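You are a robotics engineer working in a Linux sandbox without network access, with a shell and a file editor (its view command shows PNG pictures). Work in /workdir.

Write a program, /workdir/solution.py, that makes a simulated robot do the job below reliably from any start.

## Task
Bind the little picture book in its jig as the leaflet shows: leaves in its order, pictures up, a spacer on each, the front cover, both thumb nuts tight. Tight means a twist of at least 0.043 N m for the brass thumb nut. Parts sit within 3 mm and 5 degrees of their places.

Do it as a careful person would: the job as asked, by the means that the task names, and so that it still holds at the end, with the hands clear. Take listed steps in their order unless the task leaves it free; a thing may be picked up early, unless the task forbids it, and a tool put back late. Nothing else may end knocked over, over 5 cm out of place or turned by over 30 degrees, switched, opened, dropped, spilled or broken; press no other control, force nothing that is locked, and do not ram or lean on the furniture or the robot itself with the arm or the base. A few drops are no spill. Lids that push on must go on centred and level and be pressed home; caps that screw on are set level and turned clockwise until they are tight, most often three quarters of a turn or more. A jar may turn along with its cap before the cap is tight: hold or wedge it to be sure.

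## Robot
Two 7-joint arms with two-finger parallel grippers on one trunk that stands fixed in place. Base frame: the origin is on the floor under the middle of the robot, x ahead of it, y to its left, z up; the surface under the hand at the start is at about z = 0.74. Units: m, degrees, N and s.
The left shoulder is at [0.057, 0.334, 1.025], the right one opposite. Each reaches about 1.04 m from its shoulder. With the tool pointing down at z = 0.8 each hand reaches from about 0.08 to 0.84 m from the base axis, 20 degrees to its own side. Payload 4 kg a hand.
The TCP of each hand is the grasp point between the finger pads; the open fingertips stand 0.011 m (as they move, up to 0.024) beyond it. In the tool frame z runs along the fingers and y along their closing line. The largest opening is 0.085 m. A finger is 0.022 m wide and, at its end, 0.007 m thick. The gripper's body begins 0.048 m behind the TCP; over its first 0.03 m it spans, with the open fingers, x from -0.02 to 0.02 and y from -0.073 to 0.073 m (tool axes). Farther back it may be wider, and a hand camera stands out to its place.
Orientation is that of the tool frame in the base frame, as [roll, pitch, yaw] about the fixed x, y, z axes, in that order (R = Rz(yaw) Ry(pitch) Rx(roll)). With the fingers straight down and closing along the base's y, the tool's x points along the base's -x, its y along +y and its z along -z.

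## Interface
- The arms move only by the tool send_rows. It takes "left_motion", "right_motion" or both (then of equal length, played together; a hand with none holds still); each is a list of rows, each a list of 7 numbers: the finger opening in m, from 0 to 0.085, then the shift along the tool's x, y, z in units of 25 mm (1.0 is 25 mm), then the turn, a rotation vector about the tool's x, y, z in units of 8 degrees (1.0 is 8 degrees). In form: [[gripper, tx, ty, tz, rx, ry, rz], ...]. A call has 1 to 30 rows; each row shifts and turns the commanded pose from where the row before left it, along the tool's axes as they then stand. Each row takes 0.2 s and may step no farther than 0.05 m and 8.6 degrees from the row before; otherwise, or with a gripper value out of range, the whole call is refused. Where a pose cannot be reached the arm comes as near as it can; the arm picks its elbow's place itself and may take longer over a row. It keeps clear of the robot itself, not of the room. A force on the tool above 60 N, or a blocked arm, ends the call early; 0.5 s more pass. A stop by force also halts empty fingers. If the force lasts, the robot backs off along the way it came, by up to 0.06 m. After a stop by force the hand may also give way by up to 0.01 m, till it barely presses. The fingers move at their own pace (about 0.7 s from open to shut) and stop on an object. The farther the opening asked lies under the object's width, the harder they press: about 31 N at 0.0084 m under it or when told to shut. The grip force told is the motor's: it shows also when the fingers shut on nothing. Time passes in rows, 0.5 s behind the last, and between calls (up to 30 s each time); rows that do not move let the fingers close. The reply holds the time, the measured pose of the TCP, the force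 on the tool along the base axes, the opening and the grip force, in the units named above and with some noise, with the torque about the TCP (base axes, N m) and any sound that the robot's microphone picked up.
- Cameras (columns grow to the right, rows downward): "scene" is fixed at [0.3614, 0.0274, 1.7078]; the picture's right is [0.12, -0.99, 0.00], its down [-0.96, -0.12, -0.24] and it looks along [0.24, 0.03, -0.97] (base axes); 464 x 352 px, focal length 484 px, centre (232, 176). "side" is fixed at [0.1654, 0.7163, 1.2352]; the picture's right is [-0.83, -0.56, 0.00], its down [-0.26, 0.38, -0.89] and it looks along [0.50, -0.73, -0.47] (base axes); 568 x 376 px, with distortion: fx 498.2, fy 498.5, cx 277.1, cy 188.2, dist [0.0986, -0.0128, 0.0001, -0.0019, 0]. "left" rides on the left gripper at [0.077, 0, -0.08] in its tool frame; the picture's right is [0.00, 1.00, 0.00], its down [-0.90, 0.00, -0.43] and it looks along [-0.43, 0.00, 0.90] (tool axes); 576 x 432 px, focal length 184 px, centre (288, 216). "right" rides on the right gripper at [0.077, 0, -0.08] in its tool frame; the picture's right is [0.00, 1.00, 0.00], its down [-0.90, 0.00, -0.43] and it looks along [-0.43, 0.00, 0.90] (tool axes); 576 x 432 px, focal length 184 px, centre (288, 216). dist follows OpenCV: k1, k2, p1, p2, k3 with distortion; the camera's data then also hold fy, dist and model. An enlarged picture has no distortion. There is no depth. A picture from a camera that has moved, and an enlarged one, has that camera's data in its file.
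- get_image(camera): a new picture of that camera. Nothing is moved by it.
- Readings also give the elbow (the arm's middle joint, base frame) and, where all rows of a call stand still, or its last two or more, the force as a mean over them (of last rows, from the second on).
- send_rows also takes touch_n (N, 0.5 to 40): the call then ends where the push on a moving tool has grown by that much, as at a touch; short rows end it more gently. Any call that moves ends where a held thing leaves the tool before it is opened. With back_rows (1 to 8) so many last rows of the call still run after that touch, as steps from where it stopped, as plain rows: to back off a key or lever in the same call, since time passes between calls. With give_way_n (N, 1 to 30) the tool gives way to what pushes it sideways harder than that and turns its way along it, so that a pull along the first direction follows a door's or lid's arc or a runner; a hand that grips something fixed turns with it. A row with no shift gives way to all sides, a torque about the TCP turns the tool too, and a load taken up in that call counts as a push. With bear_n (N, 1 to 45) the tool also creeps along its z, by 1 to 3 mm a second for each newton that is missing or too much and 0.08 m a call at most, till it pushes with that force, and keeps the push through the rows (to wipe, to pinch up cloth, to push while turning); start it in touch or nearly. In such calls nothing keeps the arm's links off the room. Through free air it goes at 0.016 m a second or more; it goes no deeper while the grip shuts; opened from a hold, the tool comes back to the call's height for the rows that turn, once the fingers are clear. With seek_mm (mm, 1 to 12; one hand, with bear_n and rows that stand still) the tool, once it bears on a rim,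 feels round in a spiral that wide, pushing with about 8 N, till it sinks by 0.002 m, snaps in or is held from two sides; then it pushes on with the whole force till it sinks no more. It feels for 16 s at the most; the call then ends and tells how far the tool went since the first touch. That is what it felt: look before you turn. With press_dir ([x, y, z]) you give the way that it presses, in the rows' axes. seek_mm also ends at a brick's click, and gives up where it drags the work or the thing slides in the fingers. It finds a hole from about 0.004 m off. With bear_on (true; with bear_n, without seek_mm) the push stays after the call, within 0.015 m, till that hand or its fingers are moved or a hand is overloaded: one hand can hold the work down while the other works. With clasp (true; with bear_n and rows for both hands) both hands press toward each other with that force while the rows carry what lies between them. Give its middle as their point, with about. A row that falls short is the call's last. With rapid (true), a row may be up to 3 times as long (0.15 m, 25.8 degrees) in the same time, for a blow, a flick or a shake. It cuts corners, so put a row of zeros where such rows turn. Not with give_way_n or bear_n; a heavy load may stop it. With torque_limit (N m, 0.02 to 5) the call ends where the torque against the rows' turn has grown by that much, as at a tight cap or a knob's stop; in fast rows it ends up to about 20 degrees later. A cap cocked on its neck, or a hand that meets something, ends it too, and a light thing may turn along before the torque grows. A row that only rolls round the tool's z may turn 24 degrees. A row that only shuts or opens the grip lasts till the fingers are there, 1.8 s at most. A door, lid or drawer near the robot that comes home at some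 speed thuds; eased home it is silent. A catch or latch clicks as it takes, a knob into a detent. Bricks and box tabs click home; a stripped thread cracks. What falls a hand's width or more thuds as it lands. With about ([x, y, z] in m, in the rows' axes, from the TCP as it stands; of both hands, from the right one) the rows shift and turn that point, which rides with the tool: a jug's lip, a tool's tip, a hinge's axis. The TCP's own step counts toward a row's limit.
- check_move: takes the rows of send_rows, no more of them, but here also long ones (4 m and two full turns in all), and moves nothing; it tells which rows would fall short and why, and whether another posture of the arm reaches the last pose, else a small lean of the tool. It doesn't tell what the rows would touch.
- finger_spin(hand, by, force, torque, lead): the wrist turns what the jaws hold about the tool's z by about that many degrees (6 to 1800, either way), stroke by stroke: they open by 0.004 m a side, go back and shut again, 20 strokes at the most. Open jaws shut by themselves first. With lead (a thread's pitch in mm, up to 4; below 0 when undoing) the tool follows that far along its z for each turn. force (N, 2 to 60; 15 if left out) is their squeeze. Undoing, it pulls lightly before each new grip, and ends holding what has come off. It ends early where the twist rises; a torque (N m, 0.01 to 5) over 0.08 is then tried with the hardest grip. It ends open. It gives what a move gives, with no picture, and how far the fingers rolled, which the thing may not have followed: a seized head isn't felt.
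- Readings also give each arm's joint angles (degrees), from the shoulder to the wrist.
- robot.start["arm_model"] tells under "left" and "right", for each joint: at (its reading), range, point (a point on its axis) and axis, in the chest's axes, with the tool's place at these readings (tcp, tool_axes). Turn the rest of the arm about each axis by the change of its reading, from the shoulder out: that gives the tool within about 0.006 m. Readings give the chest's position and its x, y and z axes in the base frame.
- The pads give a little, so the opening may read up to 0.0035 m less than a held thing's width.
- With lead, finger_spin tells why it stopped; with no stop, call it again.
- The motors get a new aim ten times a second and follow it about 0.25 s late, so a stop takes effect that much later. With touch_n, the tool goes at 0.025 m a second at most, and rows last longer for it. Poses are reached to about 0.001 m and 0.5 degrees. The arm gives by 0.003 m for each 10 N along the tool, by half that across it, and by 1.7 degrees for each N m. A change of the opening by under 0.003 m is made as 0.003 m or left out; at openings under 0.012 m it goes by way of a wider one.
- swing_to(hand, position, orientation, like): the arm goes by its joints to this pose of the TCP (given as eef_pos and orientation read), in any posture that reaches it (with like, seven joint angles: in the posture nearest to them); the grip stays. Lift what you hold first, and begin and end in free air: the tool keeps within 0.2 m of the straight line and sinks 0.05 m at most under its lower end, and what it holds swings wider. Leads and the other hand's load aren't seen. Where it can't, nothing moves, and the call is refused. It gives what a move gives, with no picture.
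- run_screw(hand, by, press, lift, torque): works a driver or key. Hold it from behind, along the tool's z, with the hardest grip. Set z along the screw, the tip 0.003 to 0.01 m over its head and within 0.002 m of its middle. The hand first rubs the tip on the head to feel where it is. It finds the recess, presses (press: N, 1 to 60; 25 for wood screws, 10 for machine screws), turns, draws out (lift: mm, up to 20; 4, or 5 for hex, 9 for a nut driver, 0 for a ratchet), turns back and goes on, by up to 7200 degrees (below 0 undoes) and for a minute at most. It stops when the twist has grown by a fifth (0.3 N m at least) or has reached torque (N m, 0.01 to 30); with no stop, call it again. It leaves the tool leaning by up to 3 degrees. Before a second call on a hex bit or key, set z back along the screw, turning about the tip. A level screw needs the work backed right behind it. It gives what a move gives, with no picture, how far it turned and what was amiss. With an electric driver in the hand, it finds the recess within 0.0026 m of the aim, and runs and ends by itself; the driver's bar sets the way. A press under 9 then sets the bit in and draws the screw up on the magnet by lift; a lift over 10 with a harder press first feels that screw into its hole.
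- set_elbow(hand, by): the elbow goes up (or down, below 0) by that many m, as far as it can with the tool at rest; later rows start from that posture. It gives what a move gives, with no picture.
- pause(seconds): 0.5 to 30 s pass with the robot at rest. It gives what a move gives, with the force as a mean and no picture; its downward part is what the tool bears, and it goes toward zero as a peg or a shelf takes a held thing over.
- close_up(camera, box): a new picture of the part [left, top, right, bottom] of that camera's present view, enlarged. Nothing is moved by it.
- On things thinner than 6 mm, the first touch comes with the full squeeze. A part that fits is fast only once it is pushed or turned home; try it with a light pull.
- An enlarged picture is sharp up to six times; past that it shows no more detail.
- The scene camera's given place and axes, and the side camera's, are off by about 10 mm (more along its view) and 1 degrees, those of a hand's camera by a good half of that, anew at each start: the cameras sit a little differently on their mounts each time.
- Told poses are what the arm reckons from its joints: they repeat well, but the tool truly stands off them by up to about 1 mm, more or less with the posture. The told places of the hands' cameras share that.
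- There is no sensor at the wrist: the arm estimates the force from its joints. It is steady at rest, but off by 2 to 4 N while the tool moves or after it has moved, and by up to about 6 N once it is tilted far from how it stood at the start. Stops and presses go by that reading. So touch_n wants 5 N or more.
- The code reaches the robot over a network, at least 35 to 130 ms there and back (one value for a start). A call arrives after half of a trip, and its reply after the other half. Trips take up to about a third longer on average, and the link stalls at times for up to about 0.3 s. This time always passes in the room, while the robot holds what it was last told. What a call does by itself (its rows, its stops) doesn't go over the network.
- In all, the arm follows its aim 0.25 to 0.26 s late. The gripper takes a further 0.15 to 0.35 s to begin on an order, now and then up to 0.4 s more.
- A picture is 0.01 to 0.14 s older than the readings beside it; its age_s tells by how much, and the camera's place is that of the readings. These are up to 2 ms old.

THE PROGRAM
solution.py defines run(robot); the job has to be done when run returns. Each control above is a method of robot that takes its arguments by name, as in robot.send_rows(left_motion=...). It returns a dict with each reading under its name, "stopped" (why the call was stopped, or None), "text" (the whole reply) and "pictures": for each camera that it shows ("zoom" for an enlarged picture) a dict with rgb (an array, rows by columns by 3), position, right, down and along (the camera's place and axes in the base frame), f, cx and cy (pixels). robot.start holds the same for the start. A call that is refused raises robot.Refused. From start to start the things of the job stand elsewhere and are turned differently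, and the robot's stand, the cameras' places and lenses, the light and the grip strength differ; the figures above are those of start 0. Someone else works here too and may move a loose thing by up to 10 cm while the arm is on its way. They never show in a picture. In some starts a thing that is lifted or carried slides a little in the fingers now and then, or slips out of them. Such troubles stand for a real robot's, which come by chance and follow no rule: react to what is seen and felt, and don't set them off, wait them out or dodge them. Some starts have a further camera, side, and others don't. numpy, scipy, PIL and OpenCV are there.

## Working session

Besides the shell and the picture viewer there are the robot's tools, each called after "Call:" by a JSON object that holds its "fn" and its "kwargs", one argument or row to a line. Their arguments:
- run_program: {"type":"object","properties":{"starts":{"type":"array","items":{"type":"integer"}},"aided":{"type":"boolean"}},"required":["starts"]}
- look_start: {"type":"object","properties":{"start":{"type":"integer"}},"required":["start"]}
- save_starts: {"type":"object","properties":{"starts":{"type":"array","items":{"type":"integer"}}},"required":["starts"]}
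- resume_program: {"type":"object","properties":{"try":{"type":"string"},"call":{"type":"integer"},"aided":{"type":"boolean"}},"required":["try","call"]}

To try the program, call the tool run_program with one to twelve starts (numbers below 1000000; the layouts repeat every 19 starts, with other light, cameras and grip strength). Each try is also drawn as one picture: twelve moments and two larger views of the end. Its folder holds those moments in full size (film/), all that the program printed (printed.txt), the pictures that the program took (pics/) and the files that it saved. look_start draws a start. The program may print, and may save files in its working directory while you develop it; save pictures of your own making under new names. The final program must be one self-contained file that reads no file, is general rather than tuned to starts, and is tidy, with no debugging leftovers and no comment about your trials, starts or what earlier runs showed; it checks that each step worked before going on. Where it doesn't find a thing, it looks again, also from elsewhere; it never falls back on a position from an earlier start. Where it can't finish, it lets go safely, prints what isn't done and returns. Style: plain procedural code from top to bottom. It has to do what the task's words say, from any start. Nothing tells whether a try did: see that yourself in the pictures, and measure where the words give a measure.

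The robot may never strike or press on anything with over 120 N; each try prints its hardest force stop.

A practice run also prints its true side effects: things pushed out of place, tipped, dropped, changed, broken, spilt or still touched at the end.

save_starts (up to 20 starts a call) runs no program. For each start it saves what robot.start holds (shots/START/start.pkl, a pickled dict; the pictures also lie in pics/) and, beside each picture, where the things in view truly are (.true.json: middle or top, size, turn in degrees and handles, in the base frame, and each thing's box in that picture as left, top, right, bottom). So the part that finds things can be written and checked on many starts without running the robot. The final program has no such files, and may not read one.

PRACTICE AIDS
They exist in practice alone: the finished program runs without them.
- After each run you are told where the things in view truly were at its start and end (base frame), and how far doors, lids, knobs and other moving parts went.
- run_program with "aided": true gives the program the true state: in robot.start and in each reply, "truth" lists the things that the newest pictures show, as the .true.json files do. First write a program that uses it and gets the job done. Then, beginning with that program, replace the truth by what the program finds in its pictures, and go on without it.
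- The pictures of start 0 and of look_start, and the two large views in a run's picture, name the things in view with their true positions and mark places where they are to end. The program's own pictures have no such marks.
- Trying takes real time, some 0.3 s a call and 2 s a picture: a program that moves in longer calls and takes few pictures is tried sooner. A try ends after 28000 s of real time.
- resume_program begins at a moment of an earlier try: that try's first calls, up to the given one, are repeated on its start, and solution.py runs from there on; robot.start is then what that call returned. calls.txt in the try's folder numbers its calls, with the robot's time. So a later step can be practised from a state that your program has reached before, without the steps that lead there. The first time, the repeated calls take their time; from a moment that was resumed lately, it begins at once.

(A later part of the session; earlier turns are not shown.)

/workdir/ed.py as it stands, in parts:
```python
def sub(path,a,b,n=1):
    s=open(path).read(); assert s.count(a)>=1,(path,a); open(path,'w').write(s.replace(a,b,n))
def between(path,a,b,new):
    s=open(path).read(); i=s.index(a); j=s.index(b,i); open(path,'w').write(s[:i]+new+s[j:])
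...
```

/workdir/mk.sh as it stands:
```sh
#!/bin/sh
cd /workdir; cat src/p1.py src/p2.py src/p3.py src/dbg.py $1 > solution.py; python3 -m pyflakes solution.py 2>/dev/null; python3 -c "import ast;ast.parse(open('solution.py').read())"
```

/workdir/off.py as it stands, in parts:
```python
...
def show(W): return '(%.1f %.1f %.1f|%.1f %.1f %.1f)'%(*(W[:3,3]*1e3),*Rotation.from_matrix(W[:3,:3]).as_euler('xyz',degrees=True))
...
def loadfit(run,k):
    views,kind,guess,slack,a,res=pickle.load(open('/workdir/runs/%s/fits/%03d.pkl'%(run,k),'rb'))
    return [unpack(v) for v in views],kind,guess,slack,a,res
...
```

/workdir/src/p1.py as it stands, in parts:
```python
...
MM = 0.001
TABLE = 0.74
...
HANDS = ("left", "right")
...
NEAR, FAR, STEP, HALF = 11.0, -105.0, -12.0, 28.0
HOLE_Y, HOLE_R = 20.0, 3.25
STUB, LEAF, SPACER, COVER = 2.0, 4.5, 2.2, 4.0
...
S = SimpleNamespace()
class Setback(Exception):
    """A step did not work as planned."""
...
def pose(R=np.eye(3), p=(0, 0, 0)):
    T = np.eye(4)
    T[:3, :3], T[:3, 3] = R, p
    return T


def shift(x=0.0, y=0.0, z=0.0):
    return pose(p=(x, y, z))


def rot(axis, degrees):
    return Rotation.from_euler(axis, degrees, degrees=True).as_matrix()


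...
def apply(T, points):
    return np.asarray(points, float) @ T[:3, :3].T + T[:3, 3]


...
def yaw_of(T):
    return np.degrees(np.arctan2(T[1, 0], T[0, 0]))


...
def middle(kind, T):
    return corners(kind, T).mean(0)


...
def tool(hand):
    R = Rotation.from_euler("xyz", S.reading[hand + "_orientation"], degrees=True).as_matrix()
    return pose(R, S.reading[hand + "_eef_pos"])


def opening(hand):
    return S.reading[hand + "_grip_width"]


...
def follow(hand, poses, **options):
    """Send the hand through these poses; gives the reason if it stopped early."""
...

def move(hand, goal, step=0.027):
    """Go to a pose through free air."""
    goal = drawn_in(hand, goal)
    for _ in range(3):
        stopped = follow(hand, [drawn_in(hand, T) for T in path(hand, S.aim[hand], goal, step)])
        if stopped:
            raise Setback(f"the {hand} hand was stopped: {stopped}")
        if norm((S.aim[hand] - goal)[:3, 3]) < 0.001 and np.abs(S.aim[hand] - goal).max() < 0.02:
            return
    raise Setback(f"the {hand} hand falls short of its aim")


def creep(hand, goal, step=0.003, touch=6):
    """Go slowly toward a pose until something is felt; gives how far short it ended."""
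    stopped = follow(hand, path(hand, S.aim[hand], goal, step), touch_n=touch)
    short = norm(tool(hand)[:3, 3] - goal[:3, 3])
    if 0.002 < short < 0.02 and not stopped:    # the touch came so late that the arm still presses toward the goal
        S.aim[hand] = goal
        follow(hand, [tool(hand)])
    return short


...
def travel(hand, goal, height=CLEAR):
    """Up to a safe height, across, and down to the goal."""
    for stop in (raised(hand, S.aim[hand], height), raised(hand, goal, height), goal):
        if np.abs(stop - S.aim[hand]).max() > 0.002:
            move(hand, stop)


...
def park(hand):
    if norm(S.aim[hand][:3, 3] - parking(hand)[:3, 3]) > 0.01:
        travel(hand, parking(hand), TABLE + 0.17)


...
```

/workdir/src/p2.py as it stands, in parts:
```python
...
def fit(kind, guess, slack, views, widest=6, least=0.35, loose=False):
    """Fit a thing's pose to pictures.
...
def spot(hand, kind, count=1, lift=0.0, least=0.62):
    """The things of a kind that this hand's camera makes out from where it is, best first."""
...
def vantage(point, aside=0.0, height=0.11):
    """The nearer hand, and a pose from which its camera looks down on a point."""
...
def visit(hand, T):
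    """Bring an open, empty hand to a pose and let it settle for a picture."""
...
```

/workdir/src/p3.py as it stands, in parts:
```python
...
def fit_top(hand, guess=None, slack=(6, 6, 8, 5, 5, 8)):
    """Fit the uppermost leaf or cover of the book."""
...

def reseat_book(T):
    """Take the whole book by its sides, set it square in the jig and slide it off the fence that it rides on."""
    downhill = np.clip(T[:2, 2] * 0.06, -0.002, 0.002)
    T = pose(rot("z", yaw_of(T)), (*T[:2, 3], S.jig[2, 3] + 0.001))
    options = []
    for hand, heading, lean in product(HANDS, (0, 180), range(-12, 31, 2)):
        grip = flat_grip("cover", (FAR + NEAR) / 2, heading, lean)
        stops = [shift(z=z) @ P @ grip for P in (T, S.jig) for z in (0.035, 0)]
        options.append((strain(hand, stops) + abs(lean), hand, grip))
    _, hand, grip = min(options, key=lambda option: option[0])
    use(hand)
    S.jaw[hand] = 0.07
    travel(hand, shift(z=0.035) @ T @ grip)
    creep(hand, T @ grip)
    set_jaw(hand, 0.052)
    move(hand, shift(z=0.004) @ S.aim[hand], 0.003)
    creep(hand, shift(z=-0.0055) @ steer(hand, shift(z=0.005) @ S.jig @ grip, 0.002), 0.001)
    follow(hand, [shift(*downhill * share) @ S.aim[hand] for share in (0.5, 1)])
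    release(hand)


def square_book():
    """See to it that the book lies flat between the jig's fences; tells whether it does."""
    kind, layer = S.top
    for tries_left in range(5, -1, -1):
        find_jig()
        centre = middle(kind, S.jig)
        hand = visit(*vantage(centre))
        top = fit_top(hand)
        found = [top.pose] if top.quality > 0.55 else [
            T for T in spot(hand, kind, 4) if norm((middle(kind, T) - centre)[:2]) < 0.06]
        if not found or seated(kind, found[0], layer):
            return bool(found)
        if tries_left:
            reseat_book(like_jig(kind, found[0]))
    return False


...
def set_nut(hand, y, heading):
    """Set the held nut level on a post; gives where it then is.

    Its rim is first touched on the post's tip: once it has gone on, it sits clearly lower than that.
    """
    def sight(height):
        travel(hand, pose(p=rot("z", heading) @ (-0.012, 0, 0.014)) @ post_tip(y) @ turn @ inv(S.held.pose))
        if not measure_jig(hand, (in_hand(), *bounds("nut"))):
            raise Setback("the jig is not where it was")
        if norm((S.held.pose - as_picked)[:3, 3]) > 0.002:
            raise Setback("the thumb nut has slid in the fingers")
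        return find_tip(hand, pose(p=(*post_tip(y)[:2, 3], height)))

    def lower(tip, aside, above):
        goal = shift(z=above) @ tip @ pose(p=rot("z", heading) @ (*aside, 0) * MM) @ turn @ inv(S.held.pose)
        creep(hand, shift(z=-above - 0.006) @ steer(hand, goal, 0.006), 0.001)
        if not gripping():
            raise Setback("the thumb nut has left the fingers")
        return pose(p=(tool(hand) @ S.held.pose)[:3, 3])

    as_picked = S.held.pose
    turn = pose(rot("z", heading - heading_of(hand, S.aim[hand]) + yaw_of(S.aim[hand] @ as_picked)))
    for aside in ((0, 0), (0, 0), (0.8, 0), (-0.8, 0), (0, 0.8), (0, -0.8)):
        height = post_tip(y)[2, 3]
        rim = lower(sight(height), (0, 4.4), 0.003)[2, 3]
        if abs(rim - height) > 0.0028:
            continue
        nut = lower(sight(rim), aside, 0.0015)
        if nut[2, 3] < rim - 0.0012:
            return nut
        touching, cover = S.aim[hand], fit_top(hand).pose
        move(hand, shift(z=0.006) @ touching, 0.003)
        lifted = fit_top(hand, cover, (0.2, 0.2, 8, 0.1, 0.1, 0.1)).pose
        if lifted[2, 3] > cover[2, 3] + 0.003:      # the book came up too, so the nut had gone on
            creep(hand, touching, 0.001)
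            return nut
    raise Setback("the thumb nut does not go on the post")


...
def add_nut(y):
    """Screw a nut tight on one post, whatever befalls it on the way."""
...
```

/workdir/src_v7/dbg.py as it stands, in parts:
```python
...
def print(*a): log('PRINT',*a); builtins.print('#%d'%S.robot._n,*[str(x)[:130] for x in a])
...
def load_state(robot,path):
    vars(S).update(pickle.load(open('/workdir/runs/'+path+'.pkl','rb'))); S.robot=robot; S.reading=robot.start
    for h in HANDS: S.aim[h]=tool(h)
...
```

```bash
cd /workdir && for r in 039_start108 041_start129 044_start133 038_start86; do echo == $r; grep -n "NUTZ" runs/$r/log.txt | head -12 | cut -d: -f1 | while read n; do sed -n "$((n-1)),$((n+4))p" runs/$r/log.txt | grep "NUTZ\|fit_top\|touch_n" | cut -c1-175; done; done
```

```text
== 039_start108
 385.3 #352   mv l 9 (632.3 90.5 817.2|179.9 0.1 -2.1) err [0.75 0.08 5.62] F [-2.1, -0.7, -0.3] w 0.0132 16.7 {'touch_n': 6} stopped in row 9 (left hand): the force on the to
 385.3 #352 NUTZ (631.1 91.1 790.6|-0.1 0.1 42.9)
 391.7 #360   mv l 8 (632.3 85.4 815.6|-179.7 0.3 -2.2) err [-0.16 -0.25  3.95] F [-1.8, 0.2, 0.7] w 0.0132 16.7 {'touch_n': 6} stopped in row 8 (left hand): the force on the 
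 391.7 #360 NUTZ (630.3 86.2 789.0|0.3 -0.0 42.8)
 664.5 #429   mv l 9 (592.0 90.3 818.1|179.8 0.1 -2.3) err [0.79 0.45 6.31] F [-2.4, 1.1, -2.4] w 0.0132 17.2 {'touch_n': 6} stopped in row 9 (left hand): the force on the too
 664.5 #429 NUTZ (591.8 90.9 791.0|-0.1 0.1 42.7)
 671.3 #437   mv l 8 (592.3 85.2 818.1|179.8 0.1 -1.8) err [ 0.3  -0.43  5.91] F [-0.9, 0.0, -0.2] w 0.0132 17.0 {'touch_n': 6} stopped in row 7 (left hand): the force on the 
 671.3 #437 NUTZ (592.0 85.7 791.0|-0.1 0.1 43.2)
 671.3 #438 fit184 fit_top cover q 0.94 n 213 (611.1 85.6 778.9|-0.6 0.1 88.9) d (-0.1 0.1 -0.2|-0.6 0.1 0.3) jig: (-0.1 0.1 17.8|-0.6 0.1 0.3)
 672.7 #440 fit185 fit_top cover q 0.94 n 223 (611.5 85.3 778.9|-0.6 0.1 89.0) d (-0.3 -0.3 -0.1|0.0 0.0 0.1) jig: (-0.4 -0.2 17.7|-0.6 0.1 0.3)
 679.1 #448   mv l 9 (591.7 90.2 818.1|-179.7 0.1 -1.7) err [-1.03  0.21  6.45] F [-1.3, 0.1, 0.0] w 0.0132 16.8 {'touch_n': 6} stopped in row 7 (left hand): the force on the 
 679.1 #448 NUTZ (591.3 91.0 791.0|0.3 -0.3 43.3)
 685.2 #456   mv l 8 (592.4 85.1 817.9|179.6 0.3 -2.3) err [ 0.58 -0.42  5.7 ] F [-0.6, -2.1, 0.5] w 0.0132 17.0 {'touch_n': 6} stopped in row 6 (left hand): the force on the 
 685.2 #456 NUTZ (591.9 85.6 790.8|-0.1 0.4 42.7)
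 685.2 #457 fit190 fit_top cover q 0.95 n 215 (611.5 85.5 779.1|-0.6 0.0 88.9) d (-0.1 -0.3 -0.1|-0.6 0.0 0.2) jig: (-0.1 -0.3 17.9|-0.6 0.0 0.2)
 686.7 #459 fit191 fit_top cover q 0.95 n 225 (611.4 85.5 778.9|-0.6 0.0 88.9) d (0.0 0.1 -0.2|-0.0 0.0 -0.0) jig: (-0.1 -0.2 17.7|-0.6 0.0 0.1)
 693.2 #467   mv l 9 (591.7 90.4 818.4|-179.8 0.0 -1.8) err [-0.48  0.74  6.57] F [-2.8, -1.6, 0.6] w 0.0132 16.8 {'touch_n': 6} stopped in row 7 (left hand): the force on the
 693.2 #467 NUTZ (591.4 91.1 791.3|0.1 -0.3 43.2)
 699.6 #475   mv l 8 (593.4 85.2 818.0|179.8 -0.1 -2.3) err [ 0.53 -0.59  5.14] F [-2.4, -2.0, 0.5] w 0.0132 16.7 {'touch_n': 6} stopped in row 8 (left hand): the force on the
 699.6 #475 NUTZ (593.1 85.7 790.9|-0.2 -0.1 42.7)
 699.6 #476 fit196 fit_top cover q 0.96 n 216 (611.5 85.7 779.0|-0.6 -0.0 88.9) d (0.1 -0.3 -0.1|-0.6 -0.0 0.3) jig: (0.1 -0.3 17.9|-0.6 -0.0 0.3)
 701.1 #478 fit197 fit_top cover q 0.95 n 223 (611.5 85.6 779.0|-0.6 0.0 88.9) d (-0.0 -0.0 -0.0|-0.0 0.0 -0.0) jig: (0.1 -0.3 17.8|-0.6 0.0 0.3)
 708.0 #486   mv l 9 (592.4 89.8 817.8|179.6 0.4 -1.8) err [-0.07 -0.15  5.72] F [-1.9, 0.2, -1.8] w 0.0132 16.7 {'touch_n': 6} stopped in row 9 (left hand): the force on the 
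 708.0 #486 NUTZ (591.8 90.3 790.7|-0.0 0.4 43.2)
 714.4 #494   mv l 7 (591.2 85.6 815.8|-179.8 0.0 -2.2) err [-0.24 -0.11  3.37] F [-1.4, -0.6, 0.5] w 0.0132 16.8 {'touch_n': 6} stopped in row 7 (left hand): the force on the
 714.4 #494 NUTZ (590.7 86.3 788.7|0.1 -0.3 42.8)
== 041_start129
 462.4 #24   mv r 10 (773.9 -14.9 820.3|180.0 -27.0 67.9) err [-0.11  1.35  6.09] F [0.2, 0.0, -0.5] w 0.0136 19.7 {'touch_n': 6} stopped in row 10 (right hand): the force on 
 462.4 #24 NUTZ (776.2 -9.4 791.0|0.1 -0.1 68.0)
 470.6 #33 NUTZ (780.9 -12.0 789.0|-0.2 -0.1 68.2)
 894.3 #290   mv r 9 (735.5 -16.1 820.4|-179.9 -18.1 78.0) err [0.9  0.18 6.05] F [-0.6, -1.2, -0.4] w 0.0132 20.8 {'touch_n': 6} stopped in row 8 (right hand): the force on t
 894.3 #290 NUTZ (735.8 -12.3 791.2|0.2 0.1 32.9)
 901.7 #298   mv r 8 (740.2 -16.7 820.5|179.6 -18.0 78.2) err [ 0.71 -0.45  5.63] F [-1.2, 0.0, -0.1] w 0.0132 20.6 {'touch_n': 6} stopped in row 8 (right hand): the force on 
 901.7 #298 NUTZ (740.5 -12.8 791.3|-0.2 -0.2 32.9)
 901.7 #299 fit024 fit_top cover q 0.46 n 50 (760.2 -11.2 778.7|-1.2 0.1 90.2) d (1.8 -1.5 -1.0|-1.2 0.1 -0.3) jig: (1.8 -1.5 17.0|-1.2 0.1 -0.3)
 903.1 #301 fit025 fit_top cover q 0.51 n 55 (760.1 -11.2 779.3|-1.2 0.1 90.2) d (-0.0 0.1 0.6|-0.0 -0.0 -0.0) jig: (1.7 -1.4 17.6|-1.2 0.1 -0.3)
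 909.9 #309   mv r 9 (734.6 -16.1 820.3|-179.9 -18.0 77.5) err [ 0.09 -0.54  5.99] F [-0.6, -0.8, -0.4] w 0.0132 20.4 {'touch_n': 6} stopped in row 9 (right hand): the force o
 909.9 #309 NUTZ (734.7 -12.1 791.1|0.1 0.1 32.4)
 916.8 #317   mv r 8 (738.8 -16.2 818.1|179.8 -17.9 78.3) err [-0.42 -0.02  3.7 ] F [-2.1, 0.5, -0.2] w 0.0132 20.1 {'touch_n': 6} stopped in row 8 (right hand): the force on 
 916.8 #317 NUTZ (739.1 -12.3 788.9|-0.1 -0.0 33.1)
== 044_start133
 438.8 #393   mv r 6 (482.8 -137.2 765.7|180.0 -0.9 60.2) err [ 0.55 -0.38  0.57] F [-0.5, 0.7, 2.1] w 0.0139 17.8 {'touch_n': 6} 
 438.8 #393 NUTZ (483.0 -136.7 740.2|0.6 -0.6 7.1)
 487.1 #440   mv l 9 (679.8 90.1 818.3|-179.9 0.0 -1.9) err [-0.07  0.07  4.57] F [-1.0, 0.3, -1.4] w 0.0137 17.3 {'touch_n': 6} stopped in row 9 (left hand): the force on the
 487.1 #440 NUTZ (680.2 90.8 791.5|0.1 -0.1 -1.7)
 493.8 #449 NUTZ (679.7 87.0 789.3|0.0 0.1 -1.8)
 765.6 #518   mv l 10 (640.8 90.3 818.6|179.8 -0.2 -2.0) err [-0.1   0.97  5.15] F [-0.6, 0.4, -0.1] w 0.0139 17.6 {'touch_n': 6} stopped in row 10 (left hand): the force on t
 765.6 #518 NUTZ (640.5 90.7 791.1|-0.0 -0.0 43.1)
 771.8 #526   mv l 8 (640.3 85.0 818.3|179.8 -0.2 -2.0) err [ 0.02 -0.69  5.34] F [-1.3, 1.3, -1.1] w 0.0139 18.5 {'touch_n': 6} stopped in row 7 (left hand): the force on the
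 771.8 #526 NUTZ (640.0 85.5 790.8|-0.0 -0.0 43.1)
 771.8 #527 fit195 fit_top cover q 0.95 n 218 (660.1 85.8 780.7|-0.5 -0.1 90.0) d (-0.7 -0.3 -0.2|-0.5 -0.1 0.6) jig: (-0.7 -0.3 17.8|-0.5 -0.1 0.6)
 773.1 #529 fit196 fit_top cover q 0.94 n 224 (660.0 85.6 781.0|-0.5 -0.1 90.0) d (-0.2 0.0 0.3|-0.0 0.0 -0.0) jig: (-0.9 -0.3 18.2|-0.5 -0.1 0.6)
 779.9 #537   mv l 10 (640.5 90.2 818.7|179.9 -0.3 -2.0) err [-0.21 -0.09  5.13] F [-1.2, 1.0, 0.8] w 0.0139 18.1 {'touch_n': 6} stopped in row 10 (left hand): the force on th
 779.9 #537 NUTZ (640.2 90.7 791.2|-0.0 -0.1 43.1)
 786.2 #545   mv l 8 (639.8 86.2 816.5|179.8 -0.3 -2.0) err [-0.7   0.12  3.89] F [0.7, 1.0, 0.0] w 0.0139 18.2 {'touch_n': 6} stopped in row 8 (left hand): the force on the t
 786.2 #545 NUTZ (639.5 86.6 789.0|-0.1 -0.1 43.1)
== 038_start86
 979.8 #917   mv r 6 (544.2 -124.0 765.5|179.9 -43.2 30.1) err [ 0.48  0.25 -0.37] F [3.2, -1.6, 2.8] w 0.014 18.7 {'touch_n': 6} 
 979.8 #917 NUTZ (552.2 -119.5 754.1|171.5 57.8 -159.9)
1028.2 #970   mv r 6 (543.2 -124.1 765.5|-179.9 -42.9 29.7) err [ 0.11  0.58 -0.37] F [3.1, -0.5, 4.0] w 0.014 19.5 {'touch_n': 6} 
1028.2 #970 NUTZ (554.3 -117.7 746.1|0.1 22.2 29.7)
1097.6 #1031   mv r 12 (727.1 -15.4 824.9|179.9 -15.3 77.7) err [ 2.85 -0.1  13.08] F [3.0, 0.1, 3.0] w 0.0135 19.7 {'touch_n': 6} stopped in row 8 (right hand): the force on 
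1097.6 #1031 NUTZ (727.8 -12.2 795.8|-0.1 0.3 167.8)
1104.0 #1039   mv r 11 (725.8 -14.8 825.0|-179.6 -15.6 78.1) err [-0.38  0.74 12.3 ] F [2.5, 0.4, 2.3] w 0.0135 20.3 {'touch_n': 6} stopped in row 9 (right hand): the force on
1104.0 #1039 NUTZ (726.0 -11.6 795.9|-0.4 -0.2 168.4)
1110.5 #1047   mv r 11 (728.7 -16.3 824.6|179.7 -15.2 78.0) err [ 2.75 -1.07 11.82] F [1.3, -0.3, 3.6] w 0.0135 20.0 {'touch_n': 6} stopped in row 9 (right hand): the force on
1110.5 #1047 NUTZ (729.2 -13.4 795.5|-0.0 0.5 168.1)
1116.5 #1055   mv r 11 (727.0 -15.7 824.7|179.8 -15.5 78.0) err [ 1.16  0.01 11.82] F [2.0, 0.6, 3.7] w 0.0135 20.0 {'touch_n': 6} stopped in row 8 (right hand): the force on 
1116.5 #1055 NUTZ (727.5 -12.6 795.6|-0.3 0.4 168.1)
1122.5 #1063   mv r 11 (725.4 -14.3 824.7|-179.7 -15.1 77.8) err [-1.03  1.52 11.51] F [3.6, 0.7, 3.7] w 0.0135 20.3 {'touch_n': 6} stopped in row 7 (right hand): the force on
1122.5 #1063 NUTZ (725.6 -11.4 795.6|0.1 -0.1 168.0)
1128.6 #1071   mv r 11 (726.5 -15.0 824.5|180.0 -15.3 78.2) err [ 0.77  0.28 11.76] F [2.0, 0.1, 3.7] w 0.0135 20.1 {'touch_n': 6} stopped in row 8 (right hand): the force on 
1128.6 #1071 NUTZ (726.9 -12.1 795.4|-0.1 0.2 168.3)
1134.7 #1075   mv r 6 (552.6 -118.5 769.8|-179.8 -14.7 29.9) err [-1.18  0.26  1.11] F [2.0, -0.9, 3.4] w 0.0135 20.6 {'touch_n': 6} 
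1134.7 #1075 NUTZ (554.8 -116.9 740.6|0.5 -0.0 120.1)
1203.7 #1138   mv r 12 (727.6 -14.3 824.2|179.3 -15.5 78.2) err [ 2.43  0.94 12.15] F [2.1, 0.8, 4.3] w 0.014 19.8 {'touch_n': 6} stopped in row 9 (right hand): the force on t
1203.7 #1138 NUTZ (728.6 -11.8 795.0|-0.5 -0.6 78.2)
1210.4 #1146   mv r 11 (726.5 -14.2 824.8|179.7 -15.0 78.0) err [ 1.15 -0.79 11.47] F [2.1, 0.0, 3.3] w 0.0135 20.1 {'touch_n': 6} stopped in row 7 (right hand): the force on 
1210.4 #1146 NUTZ (726.7 -12.3 795.5|-0.1 -0.1 78.1)
1216.7 #1154   mv r 11 (726.2 -14.2 824.9|179.9 -14.9 78.0) err [ 0.33  0.2  11.48] F [2.1, -0.1, 3.3] w 0.0135 19.7 {'touch_n': 6} stopped in row 8 (right hand): the force on
1216.7 #1154 NUTZ (726.3 -12.3 795.6|0.1 -0.0 78.1)
```

View /tmp/m.jpg

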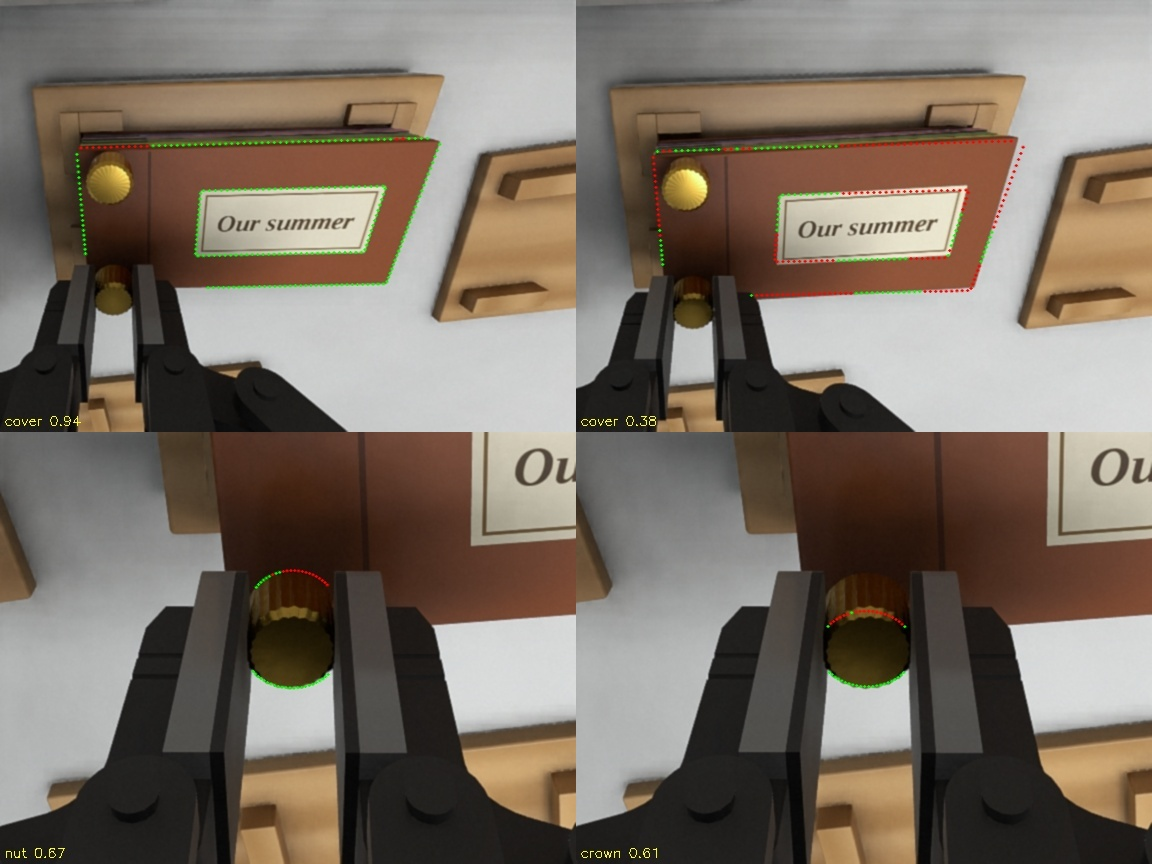

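```bash
cd /workdir && cat > /tmp/t1.py <<'E'
exec(open('/workdir/off.py').read())
for run,k in (('044_start134',180),('039_start108',185),('039_start108',191),('039_start108',197),('041_start129',25),('044_start133',196)):
    views,kind,guess,slack,a,res=loadfit(run,k)
    v0,_,g0,s0,_,r0=loadfit(run,k-1)
    q0=fit(kind,g0,s0,v0).quality
    for sl in ((0.5,0.5,8,4,4,0.5),(0.3,0.3,8,1,4,0.3),(0.2,0.2,0.2,0.1,0.1,0.1)):
        r=fit(kind,guess,sl,views)
        hole=(0,20*MM,0)
        print(run,k,sl,'q0 %.2f q %.2f'%(q0,r.quality),'rise %.1f'%((apply(r.pose,hole)-apply(guess,hole))[2]*1e3),show(inv(guess)@r.pose))
E
python3 /tmp/t1.py; awk '{n=substr($2,2)+0} n>=560 && n<=640' runs/044_start134/log.txt | grep -v "  mv" | cut -c1-200 | head -60
```

```text
044_start134 180 (0.5, 0.5, 8, 4, 4, 0.5) q0 0.94 q 1.00 rise 6.1 (0.1 0.1 5.3|2.4 -2.1 0.8)
044_start134 180 (0.3, 0.3, 8, 1, 4, 0.3) q0 0.94 q 0.93 rise 6.2 (0.1 -0.2 5.7|1.5 -2.4 0.5)
044_start134 180 (0.2, 0.2, 0.2, 0.1, 0.1, 0.1) q0 0.94 q 0.23 rise 0.1 (0.0 0.1 0.1|0.0 0.0 -0.0)
039_start108 185 (0.5, 0.5, 8, 4, 4, 0.5) q0 0.93 q 0.95 rise -0.4 (-0.4 -0.4 -0.4|-0.0 0.3 0.1)
039_start108 185 (0.3, 0.3, 8, 1, 4, 0.3) q0 0.93 q 0.94 rise -0.7 (-0.3 -0.3 -0.7|0.0 0.4 0.1)
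039_start108 185 (0.2, 0.2, 0.2, 0.1, 0.1, 0.1) q0 0.93 q 0.94 rise -0.0 (-0.3 -0.3 -0.0|0.0 0.0 0.1)
039_start108 191 (0.5, 0.5, 8, 4, 4, 0.5) q0 0.96 q 0.95 rise -0.4 (0.0 0.1 -0.3|-0.1 0.1 -0.1)
039_start108 191 (0.3, 0.3, 8, 1, 4, 0.3) q0 0.96 q 0.96 rise -0.3 (0.0 0.1 -0.3|-0.1 0.1 -0.1)
039_start108 191 (0.2, 0.2, 0.2, 0.1, 0.1, 0.1) q0 0.96 q 0.95 rise -0.1 (0.0 0.0 -0.1|-0.0 -0.0 -0.0)
039_start108 197 (0.5, 0.5, 8, 4, 4, 0.5) q0 0.96 q 0.95 rise -0.2 (-0.0 -0.0 -0.2|-0.1 0.1 -0.0)
039_start108 197 (0.3, 0.3, 8, 1, 4, 0.3) q0 0.96 q 0.95 rise -0.2 (-0.0 -0.0 -0.2|-0.0 0.1 -0.0)
039_start108 197 (0.2, 0.2, 0.2, 0.1, 0.1, 0.1) q0 0.96 q 0.95 rise -0.0 (-0.0 -0.0 -0.0|-0.0 0.0 -0.0)
041_start129 25 (0.5, 0.5, 8, 4, 4, 0.5) q0 0.44 q 0.47 rise 0.6 (-0.2 0.1 0.5|0.2 -0.2 -0.0)
041_start129 25 (0.3, 0.3, 8, 1, 4, 0.3) q0 0.44 q 0.49 rise 0.3 (-0.0 0.1 0.3|0.0 0.2 -0.0)
041_start129 25 (0.2, 0.2, 0.2, 0.1, 0.1, 0.1) q0 0.44 q 0.48 rise 0.0 (-0.1 0.1 0.0|-0.0 0.0 -0.0)
044_start133 196 (0.5, 0.5, 8, 4, 4, 0.5) q0 0.94 q 0.93 rise 0.1 (-0.2 0.1 0.2|-0.1 0.1 -0.0)
044_start133 196 (0.3, 0.3, 8, 1, 4, 0.3) q0 0.94 q 0.93 rise 0.2 (-0.2 0.0 0.2|-0.1 0.1 -0.0)
044_start133 196 (0.2, 0.2, 0.2, 0.1, 0.1, 0.1) q0 0.94 q 0.93 rise 0.1 (-0.2 0.1 0.1|-0.0 0.0 -0.0)
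 832.5 #569 fit184 measure_jig jig q 1.00 n 238 (609.3 138.0 761.8|0.0 0.0 90.2) d (0.2 0.5 0.2|0.0 0.0 -0.1)
 834.2 #572 fit185 fit_top cover q 0.00 n 14 (609.3 138.0 779.8|0.0 0.0 90.2) d (-0.0 0.0 0.0|0.0 0.0 0.0) jig: (-0.0 0.0 18.0|0.0 0.0 0.0)
 834.2 #573 wide573
 834.2 #574 fit186 spot cover q 0.86 n 254 (458.5 23.7 761.5|-0.4 0.0 122.6) d (1.7 -5.0 9.5|-0.4 0.0 2.6)
 834.2 #574 fit187 spot cover q 0.86 n 254 (458.5 23.7 761.5|-0.4 0.0 122.6) d (1.7 -5.0 9.5|-0.4 0.0 2.6)
 834.2 #575 fit188 spot cover q 0.00 n 0 (502.0 -61.7 752.0|0.0 0.0 -60.0) d (0.0 0.0 0.0|0.0 0.0 0.0)
 834.2 #575 fit189 spot cover q 0.00 n 0 (502.0 -61.7 752.0|0.0 0.0 -60.0) d (0.0 0.0 0.0|0.0 0.0 0.0)
 834.2 #576 fit190 spot cover q 0.00 n 0 (516.6 -75.5 752.0|0.0 0.0 -54.0) d (0.0 -0.0 0.0|0.0 0.0 0.0)
 834.2 #576 fit191 spot cover q 0.00 n 0 (516.6 -75.5 752.0|0.0 0.0 -54.0) d (0.0 -0.0 0.0|0.0 0.0 0.0)
 834.2 #577 fit192 spot cover q 0.52 n 153 (465.6 10.1 759.9|-0.0 0.1 122.6) d (5.3 -9.1 7.9|-0.0 0.1 -3.4)
 834.2 #577 fit193 spot cover q 0.53 n 156 (466.1 10.5 760.6|-0.3 0.4 122.9) d (5.2 -9.7 8.6|-0.3 0.4 -3.1)
 834.2 #578 fit194 spot cover q 0.00 n 0 (444.5 36.2 752.0|0.0 0.0 120.0) d (-0.0 0.0 0.0|0.0 0.0 -0.0)
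 834.2 #578 fit195 spot cover q 0.00 n 0 (444.5 36.2 752.0|0.0 0.0 120.0) d (-0.0 0.0 0.0|0.0 0.0 -0.0)
 834.2 #579 fit196 spot cover q 0.00 n 0 (491.5 -45.2 752.0|0.0 0.0 -60.0) d (0.0 0.0 0.0|0.0 0.0 0.0)
 834.2 #579 fit197 spot cover q 0.00 n 0 (491.5 -45.2 752.0|0.0 0.0 -60.0) d (0.0 0.0 0.0|0.0 0.0 0.0)
 834.2 #580 fit198 spot cover q 0.08 n 20 (470.1 -5.7 755.4|-0.0 -0.1 -78.2) d (0.8 2.7 3.4|-0.0 -0.1 -0.2)
 834.2 #580 fit199 spot cover q 0.09 n 22 (469.0 -6.3 754.8|-1.6 -0.9 -77.6) d (1.2 1.5 2.8|-1.6 -0.9 0.4)
 834.2 #581 fit200 spot cover q 0.08 n 21 (452.4 86.6 755.1|0.1 0.1 100.8) d (-0.9 -4.6 3.1|0.1 0.1 -1.2)
 834.2 #581 fit201 spot cover q 0.08 n 20 (448.6 85.2 752.1|3.4 1.1 102.6) d (-1.4 -0.5 0.1|3.4 1.1 0.6)
 834.2 #581 PLAN nut ('left', -50, 0, [-50])
 844.3 #586 fit202 nut_on_post crown q 0.00 n 8 (589.3 137.9 787.1|0.0 0.0 0.0) d (0.0 0.0 0.0|0.0 0.0 0.0) jig: (-0.0 20.0 25.3|0.0 0.0 -90.2)
 844.3 #586 NUT gap None
 850.6 #591 wide591
 850.6 #592 fit203 spot nut q 0.41 n 46 (439.5 16.9 737.2|-0.0 -0.0 0.0) d (0.0 -1.1 0.2|-0.0 -0.0 0.0)
 850.6 #592 fit204 spot nut q 0.95 n 106 (442.9 15.0 775.6|0.0 0.0 0.0) d (3.4 -3.0 38.6|0.0 0.0 0.0)
 850.6 #592 fit205 spot nut q 0.35 n 34 (434.4 18.0 746.7|-1.1 90.0 -4.1) d (-3.7 -0.0 0.9|3.0 -0.0 -0.0)
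 850.6 #592 fit206 spot nut q 0.28 n 27 (435.4 15.4 743.0|-2.0 90.0 29.2) d (-0.0 -0.2 1.1|-1.2 -0.0 -0.0)
 850.6 #592 fit207 spot nut q 0.40 n 40 (437.6 13.3 744.1|171.2 90.0 -125.2) d (-1.1 -0.8 1.0|-3.6 0.0 0.0)
 850.6 #592 fit208 spot nut q 0.40 n 40 (440.1 12.9 741.6|-176.6 90.0 -84.1) d (1.4 -0.6 0.9|-2.6 0.0 -0.0)
 850.6 #592 fit209 spot nut q 0.32 n 32 (443.2 13.1 745.0|176.7 90.0 -65.0) d (-2.0 -0.8 -0.1|1.7 0.0 0.0)
 850.6 #592 fit210 spot nut q 0.37 n 37 (444.7 15.3 742.9|177.3 90.0 -33.4) d (0.1 -0.3 0.1|0.7 0.0 0.0)
 850.6 #593 fit211 spot nut q 0.50 n 56 (481.1 41.9 737.1|-0.0 -0.0 -0.0) d (1.1 -0.1 0.1|-0.0 -0.0 -0.0)
 850.6 #593 fit212 spot nut q 0.54 n 60 (476.9 37.0 764.8|0.0 -0.0 0.0) d (-3.1 -5.0 27.8|0.0 -0.0 0.0)
 850.6 #593 fit213 spot nut q 0.36 n 36 (474.8 43.0 740.4|177.9 90.0 179.2) d (2.6 1.0 0.8|-1.4 0.0 0.0)
 850.6 #593 fit214 spot nut q 0.35 n 35 (475.0 39.4 743.5|179.1 90.0 -148.5) d (-0.5 0.3 0.3|-2.4 0.0 -0.0)
 850.6 #593 fit215 spot nut q 0.36 n 36 (477.3 37.7 741.6|-179.8 90.0 -118.4) d (1.4 0.2 1.0|-1.3 0.0 -0.0)
 850.6 #593 fit216 spot nut q 0.35 n 35 (480.1 36.8 742.6|-179.4 90.0 -88.9) d (0.4 -0.1 0.8|-0.4 0.0 -0.0)
 850.6 #593 fit217 spot nut q 0.31 n 31 (482.7 37.5 744.7|-176.8 90.0 -61.3) d (-1.7 -0.1 0.8|4.5 0.0 0.0)
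 850.6 #593 fit218 spot nut q 0.29 n 29 (485.0 40.5 742.0|128.1 90.0 -79.9) d (1.0 -1.2 1.0|-2.0 0.0 0.0)
 853.5 #596 fit219 examine nut q 0.94 n 105 (442.8 15.2 774.2|-0.0 0.0 0.0) d (-0.1 0.2 -1.4|-0.0 0.0 0.0)
 855.6 #599 fit220 examine nut q 0.79 n 178 (442.8 15.2 772.4|0.0 0.0 0.0) d (0.0 0.0 -1.8|0.0 0.0 0.0)
 855.6 #599 fit221 examine nut q 0.35 n 70 (437.6 15.6 781.6|171.3 90.0 166.2) d (-1.5 0.4 0.8|5.1 0.0 0.0)
 855.6 #599 fit222 examine nut q 0.36 n 72 (438.0 12.3 779.0|10.2 90.0 40.3) d (1.2 -0.0 0.4|-0.1 -0.0 0.0)
 855.6 #599 fit223 examine nut q 0.35 n 69 (439.4 9.9 777.3|-165.3 90.0 -104.6) d (2.8 0.3 -0.2|-0.7 0.0 -0.0)
 855.6 #599 fit224 examine nut q 0.32 n 63 (443.3 9.1 780.5|178.8 90.0 -85.5) d (-0.4 -0.4 -0.1|-5.8 0.0 -0.0)
 855.6 #599 fit225 examine nut q 0.36 n 69 (446.0 10.1 781.4|174.2 90.0 -63.1) d (-1.3 -0.2 0.1|-2.7 0.0 0.0)
 855.6 #599 fit226 examine nut q 0.36 n 71 (448.4 11.9 782.0|-8.0 90.0 141.1) d (-1.8 0.1 -0.5|0.9 -0.0 -0.0)
 858.9 #602 fit227 examine nut q 0.75 n 253 (442.7 15.2 771.6|0.0 0.0 -0.0) d (-0.1 0.0 -0.7|0.0 0.0 -0.0)
 858.9 #602 fit228 examine nut q 0.35 n 104 (436.9 15.7 778.7|176.8 90.0 174.8) d (-0.3 0.5 0.1|1.9 0.0 0.0)
 858.9 #602 fit229 examine nut q 0.33 n 101 (437.4 11.9 776.8|179.1 90.0 -144.7) d (1.5 -0.1 -0.3|-6.2 0.0 -0.0)
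 858.9 #602 fit230 examine nut q 0.40 n 121 (439.2 9.9 776.8|178.1 90.0 -122.7) d (1.6 0.5 -0.4|0.8 0.0 0.0)
 858.9 #602 fit231 examine nut q 0.35 n 106 (443.2 8.9 779.6|178.0 90.0 -88.7) d (-1.2 -0.3 -0.3|-3.3 0.0 -0.0)
 858.9 #602 fit232 examine nut q 0.33 n 98 (445.4 10.0 780.5|4.0 90.0 124.5) d (-2.2 0.3 0.3|-0.5 -0.0 0.0)
 858.9 #602 fit233 examine nut q 0.30 n 89 (448.2 11.8 781.2|169.5 90.0 -41.0) d (-2.8 0.2 -0.4|0.5 0.0 0.0)
 862.8 #607 EXAMINED nut ('(442.7 15.2 771.6|0.0 0.0 -0.0)', 'axis', array([ 0., -0.,  1.]))
 865.1 #608 TAKE fetch_home nut left (442.7 15.2 771.6|0.0 0.0 -0.0) grip (-0.0 0.0 25.4|-180.0 -0.0 -51.9) w 13.6
 871.6 #614 fit234 in_hand nut q 0.67 n 30 (443.6 15.5 792.6|0.3 0.1 -0.0) d (0.8 -0.7 -0.0|0.0 0.0 0.0)
 871.6 #614 fit235 in_hand crown q 0.52 n 23 (443.7 15.2 792.6|0.3 0.1 -0.0) d (0.9 -0.9 -0.0|0.0 0.0 -0.0)
 876.7 #619 PRINT Setback: the left hand was stopped: stopped in row 1 (left hand): the force on the tool passed its limit at 60 N (the readings are from after the stop); the commanded pose is now the
 876.7 #619 STATE e619
```

```bash
cd /workdir && cp -r src src_v8 && cat > /tmp/e.py <<'E'
exec(open('/workdir/ed.py').read())
sub(p1,'''def move(hand, goal, step=0.027):
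''','''def ease(hand, goal):
    """Stop pressing toward a goal that the hand was kept from."""
    S.aim[hand] = goal
    follow(hand, [tool(hand)])


def move(hand, goal, step=0.027):
''')
sub(p1,'''            return
    raise Setback(f"the {hand} hand falls short of its aim")
''','''            return
        if norm(S.reading[hand + "_ft_force"]) > 12:
            ease(hand, goal)
            raise Setback(f"something is in the {hand} hand's way")
    raise Setback(f"the {hand} hand falls short of its aim")
''')
sub(p1,'''    if 0.002 < short < 0.02 and not stopped:    # the touch came so late that the arm still presses toward the goal
        S.aim[hand] = goal
        follow(hand, [tool(hand)])
''','''    if 0.002 < short < 0.02 and not stopped:    # the touch came too late to end the move
        ease(hand, goal)
''')
sub(p3,'''    as_picked = S.held.pose
''','''    def lifts_book():
        touching, cover = S.aim[hand], fit_top(hand)
        move(hand, shift(z=0.006) @ touching, 0.003)
        lifted = fit_top(hand, cover.pose, (0.5, 0.5, 8, 4, 4, 0.5))
        rise = apply(lifted.pose - cover.pose, (0, y * MM, 0))[2]
        if rise < 0.0025 and lifted.quality > cover.quality - 0.3:
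            return False
        creep(hand, touching, 0.001)
        return True

    as_picked = S.held.pose
''')
between(p3,'''        rim = lower(sight(height), (0, 4.4), 0.003)[2, 3]
''','''    raise Setback("the thumb nut does not go on the post")''','''        nut = on_rim = lower(sight(height), (0, 4.4), 0.003)
        if lifts_book():
            return nut
        if abs(on_rim[2, 3] - height) < 0.0028:
            nut = lower(sight(on_rim[2, 3]), aside, 0.0015)
            if nut[2, 3] < on_rim[2, 3] - 0.0012 or lifts_book():
                return nut
''')
sub(p3,'''    Its rim is first touched on the post's tip: once it has gone on, it sits clearly lower than that.
''','''    Its rim is first touched on the post's tip. Once it has gone on, it sits clearly lower
    than that, and the book comes up with it if it is lifted.
''')
E
python3 /tmp/e.py; cat ed.py; sed -n '/^def set_nut/,/^def start_nut/p' src/p3.py; grep -n "NUTZ" -B3 -A3 runs/044_start134/log.txt | sed -n 30,50p | cut -c1-160; sed -n 556,570p runs/044_start134/calls.txt | cut -c1-150
```

```text
def sub(path,a,b,n=1):
    s=open(path).read(); assert s.count(a)>=1,(path,a); open(path,'w').write(s.replace(a,b,n))
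def between(path,a,b,new):
    s=open(path).read(); i=s.index(a); j=s.index(b,i); open(path,'w').write(s[:i]+new+s[j:])
p1,p2,p3,dbg='src/p1.py','src/p2.py','src/p3.py','src/dbg.py'
def set_nut(hand, y, heading):
    """Set the held nut level on a post; gives where it then is.

    Its rim is first touched on the post's tip. Once it has gone on, it sits clearly lower
    than that, and the book comes up with it if it is lifted.
    """
    def sight(height):
        travel(hand, pose(p=rot("z", heading) @ (-0.012, 0, 0.014)) @ post_tip(y) @ turn @ inv(S.held.pose))
        if not measure_jig(hand, (in_hand(), *bounds("nut"))):
            raise Setback("the jig is not where it was")
        if norm((S.held.pose - as_picked)[:3, 3]) > 0.002:
            raise Setback("the thumb nut has slid in the fingers")
        return find_tip(hand, pose(p=(*post_tip(y)[:2, 3], height)))

    def lower(tip, aside, above):
        goal = shift(z=above) @ tip @ pose(p=rot("z", heading) @ (*aside, 0) * MM) @ turn @ inv(S.held.pose)
        creep(hand, shift(z=-above - 0.006) @ steer(hand, goal, 0.006), 0.001)
        if not gripping():
            raise Setback("the thumb nut has left the fingers")
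        return pose(p=(tool(hand) @ S.held.pose)[:3, 3])

    def lifts_book():
        touching, cover = S.aim[hand], fit_top(hand)
        move(hand, shift(z=0.006) @ touching, 0.003)
        lifted = fit_top(hand, cover.pose, (0.5, 0.5, 8, 4, 4, 0.5))
        rise = apply(lifted.pose - cover.pose, (0, y * MM, 0))[2]
        if rise < 0.0025 and lifted.quality > cover.quality - 0.3:
            return False
        creep(hand, touching, 0.001)
        return True

    as_picked = S.held.pose
    turn = pose(rot("z", heading - heading_of(hand, S.aim[hand]) + yaw_of(S.aim[hand] @ as_picked)))
    for aside in ((0, 0), (0, 0), (0.8, 0), (-0.8, 0), (0, 0.8), (0, -0.8)):
        height = post_tip(y)[2, 3]
        nut = on_rim = lower(sight(height), (0, 4.4), 0.003)
        if lifts_book():
            return nut
        if abs(on_rim[2, 3] - height) < 0.0028:
            nut = lower(sight(on_rim[2, 3]), aside, 0.0015)
            if nut[2, 3] < on_rim[2, 3] - 0.0012 or lifts_book():
                return nut
    raise Setback("the thumb nut does not go on the post")


def start_nut(y, T, tries):
637- 803.4 #549   mv l 3 (589.7 136.3 823.1|-179.9 -0.1 -1.7) err [-0.6 -1.  -0.8] F [0.1, -0.1, -1.9] w 0.0131 17.4  
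638- 803.4 #550 fit180 fit_top cover q 0.38 n 89 (608.9 137.2 782.0|-0.2 -0.2 90.3) d (0.0 -0.0 2.3|0.0 -0.0 0.0) jig: (-0.8 0.7 20.4|-0.2 -0.2 0.0)
--
649- 810.6 #558   mv l 1 (442.0 12.9 789.6|-179.7 -1.3 -60.1) err [ 0.7  -2.22  7.53] F [-6.7, 4.3, 43.4] w 0.0131 16.5  
650- 810.6 #558 PRINT Setback: the left hand falls short of its aim
651- 811.9 #559   mv l 17 (443.0 13.5 789.7|-179.7 -1.3 -60.1) err [ 1.   0.6 49.7] F [-1.1, 3.6, 3.8] w 0.0131 16.4 {'touch_n': 6} stopped in row 3 (left hand)
652: 811.9 #559 NUTZ (443.8 12.3 762.8|-0.6 -1.1 -15.1)
653- 813.1 #560   mv l 2 (443.0 13.4 789.8|-179.7 -1.3 -60.1) err [ 0.  -0.1  0.1] F [-0.1, 2.3, 1.8] w 0.0195 0.1  
654- 814.7 #561   mv l 5 (442.1 13.4 829.7|-179.7 -1.3 -60.0) err [-0.9  -0.09 -1.26] F [0.1, 1.6, 0.4] w 0.0195 0.1  
655- 816.2 #562   mv l 4 (442.3 13.1 933.9|-179.6 -1.3 -60.1) err [-0.61 -0.38 -0.06] F [0.3, 0.0, 0.1] w 0.0195 0.1  
--
753- 881.3 #624   mv l 1 (441.5 13.0 789.6|-179.6 0.8 -60.0) err [ 0.05 -1.32  8.98] F [-11.3, 9.6, 54.2] w 0.0131 16.9  
754- 881.3 #624 PRINT Setback: the left hand falls short of its aim
755- 882.4 #625   mv l 17 (442.5 12.9 790.0|-179.4 0.5 -60.0) err [ 1.  -0.1 50. ] F [-1.3, 2.6, 3.3] w 0.0131 17.2 {'touch_n': 6} stopped in row 3 (left hand):
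756: 882.4 #625 NUTZ (443.2 12.6 764.5|0.7 -0.4 -7.9)
757- 883.8 #626   mv l 2 (443.0 12.8 789.9|-179.3 0.4 -60.0) err [ 0.5 -0.1 -0.1] F [-0.3, 1.8, 4.0] w 0.0189 0.6  
758- 885.4 #627   mv l 5 (442.3 12.9 830.3|-179.5 0.6 -60.0) err [-0.25  0.01 -0.59] F [0.6, 1.9, -0.5] w 0.0189 0.2  
759- 886.8 #628   mv l 4 (443.3 12.5 933.5|-179.5 0.6 -60.0) err [ 0.78 -0.39 -0.39] F [0.7, 1.6, -0.1] w 0.0189 0.0  
--
858- 949.0 #691   mv l 1 (440.9 14.3 789.6|-179.5 -1.2 -60.1) err [-0.21 -0.62  8.98] F [-10.8, 11.7, 55.3] w 0.0131 18.1  
859- 949.0 #691 PRINT Setback: the left hand falls short of its aim
556 809.7 s send_rows
557 810.6 s send_rows
558 811.9 s send_rows
559 813.1 s send_rows
560 814.7 s send_rows
561 816.2 s send_rows
562 820.0 s send_rows
563 824.7 s swing_to
564 825.5 s swing_to
565 829.7 s send_rows
566 831.7 s send_rows
567 832.5 s send_rows
568 832.6 s close_up
569 833.4 s send_rows
570 834.2 s send_rows
```

```bash
cd /workdir && cat > /tmp/e.py <<'E'
exec(open('/workdir/ed.py').read())
sub(p3,'''    T = pose(rot("z", yaw_of(T)), (*T[:2, 3], S.jig[2, 3] + 0.001))
''','''    inside = near_jig(S.top[0], T)
    height = S.jig[2, 3] + 0.001 if inside else max(TABLE + COVER * MM, apply(T, (FAR / 2 * MM, 0, -S.top[1] * MM))[2])
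    T = pose(rot("z", yaw_of(T)), (*T[:2, 3], height))
''')
sub(p3,'''    move(hand, shift(z=0.004) @ S.aim[hand], 0.003)
    creep(hand, shift(z=-0.0055)''','''    move(hand, shift(z=0.004) @ S.aim[hand], 0.003)
    if not inside:
        travel(hand, shift(z=0.01) @ S.jig @ grip)
    creep(hand, shift(z=-0.0055)''')
sub(p3,'''def reseat_book(T):
''','''def near_jig(kind, T):
    return norm((middle(kind, T) - middle(kind, S.jig))[:2]) < 0.06


def reseat_book(T):
''')
sub(p3,'''        centre = middle(kind, S.jig)
        hand = visit(*vantage(centre))
''','''        hand = visit(*vantage(middle(kind, S.jig)))
''')
sub(p3,'''            T for T in spot(hand, kind, 4) if norm((middle(kind, T) - centre)[:2]) < 0.06]
''','''            T for T in spot(hand, kind, 4) if kind != "back" or near_jig(kind, T)]
''')
E
python3 /tmp/e.py; cat > src/e18.py <<'E'

def run(robot):
    load_state(robot,'044_start134/e554'); S.held=None
    for h in HANDS: S.jaw[h]=opening(h)
    def next_part(kind): return None
    globals()['next_part']=next_part
    add_nut(HOLE_Y)
    print(square_book())
    for h in HANDS: park(h)
E
./mk.sh src/e18.py
```

```text
(no output)
```

Call:
{"fn": "resume_program", "kwargs": {
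  "try": "runs/044_start134",
  "call": 564
}}

```text
start 134: the program ran to its end; ended at 1137 s after 104 calls; force stops 0; side effects: none; picture: runs/045_start134/film.png
truly, at the start (base frame, m): blue picture leaf middle [0.585, 0.235, 0.756], turned 8.0 degrees; card spacer middle [0.448, 0.195, 0.755], turned -83.0 degrees; pink picture leaf middle [0.596, -0.129, 0.756], turned 7.0 degrees; card spacer middle [0.453, 0.152, 0.755], turned -83.0 degrees; green picture leaf middle [0.564, 0.394, 0.756], turned 8.0 degrees; card spacer middle [0.459, 0.108, 0.755], turned -83.0 degrees; yellow picture leaf middle [0.574, 0.315, 0.756], turned 8.0 degrees; card spacer middle [0.464, 0.064, 0.755], turned -83.0 degrees; front cover middle [0.586, -0.05, 0.756], turned 7.0 degrees; brass thumb nut middle [0.442, 0.013, 0.746], turned -157.0 degrees; brass thumb nut middle [0.442, -0.117, 0.746], turned 93.0 degrees; long leaf rest middle [0.574, 0.315, 0.747], turned -82.0 degrees; short leaf rest middle [0.591, -0.09, 0.747], turned -83.0 degrees; blue pen barrel middle [0.468, -0.323, 0.794], turned -90.0 degrees; red pen barrel middle [0.51, -0.323, 0.794], turned -90.0 degrees; purple pen barrel middle [0.552, -0.323, 0.794], turned -90.0 degrees
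truly, at the end (base frame, m): blue picture leaf middle [0.611, 0.09, 0.764], turned -89.0 degrees; card spacer middle [0.61, 0.137, 0.765], turned -89.0 degrees; pink picture leaf middle [0.611, 0.09, 0.769], turned -89.0 degrees; card spacer middle [0.61, 0.137, 0.769], turned -89.0 degrees; green picture leaf middle [0.611, 0.09, 0.773], turned -89.0 degrees; card spacer middle [0.61, 0.137, 0.778], turned -89.0 degrees; yellow picture leaf middle [0.612, 0.09, 0.777], turned -89.0 degrees; card spacer middle [0.611, 0.137, 0.774], turned -89.0 degrees; front cover middle [0.612, 0.09, 0.782], turned -89.0 degrees; brass thumb nut middle [0.59, 0.137, 0.79], turned -109.0 degrees; brass thumb nut middle [0.63, 0.137, 0.79], turned 142.0 degrees; red pen refill middle [0.468, -0.369, 0.806], turned -90.0 degrees; blue pen barrel middle [0.468, -0.323, 0.794], turned -90.0 degrees; black pen refill middle [0.51, -0.369, 0.806], turned -90.0 degrees; red pen barrel middle [0.51, -0.323, 0.794], turned -90.0 degrees; green pen refill middle [0.552, -0.369, 0.806], turned -90.0 degrees
#103 True
```

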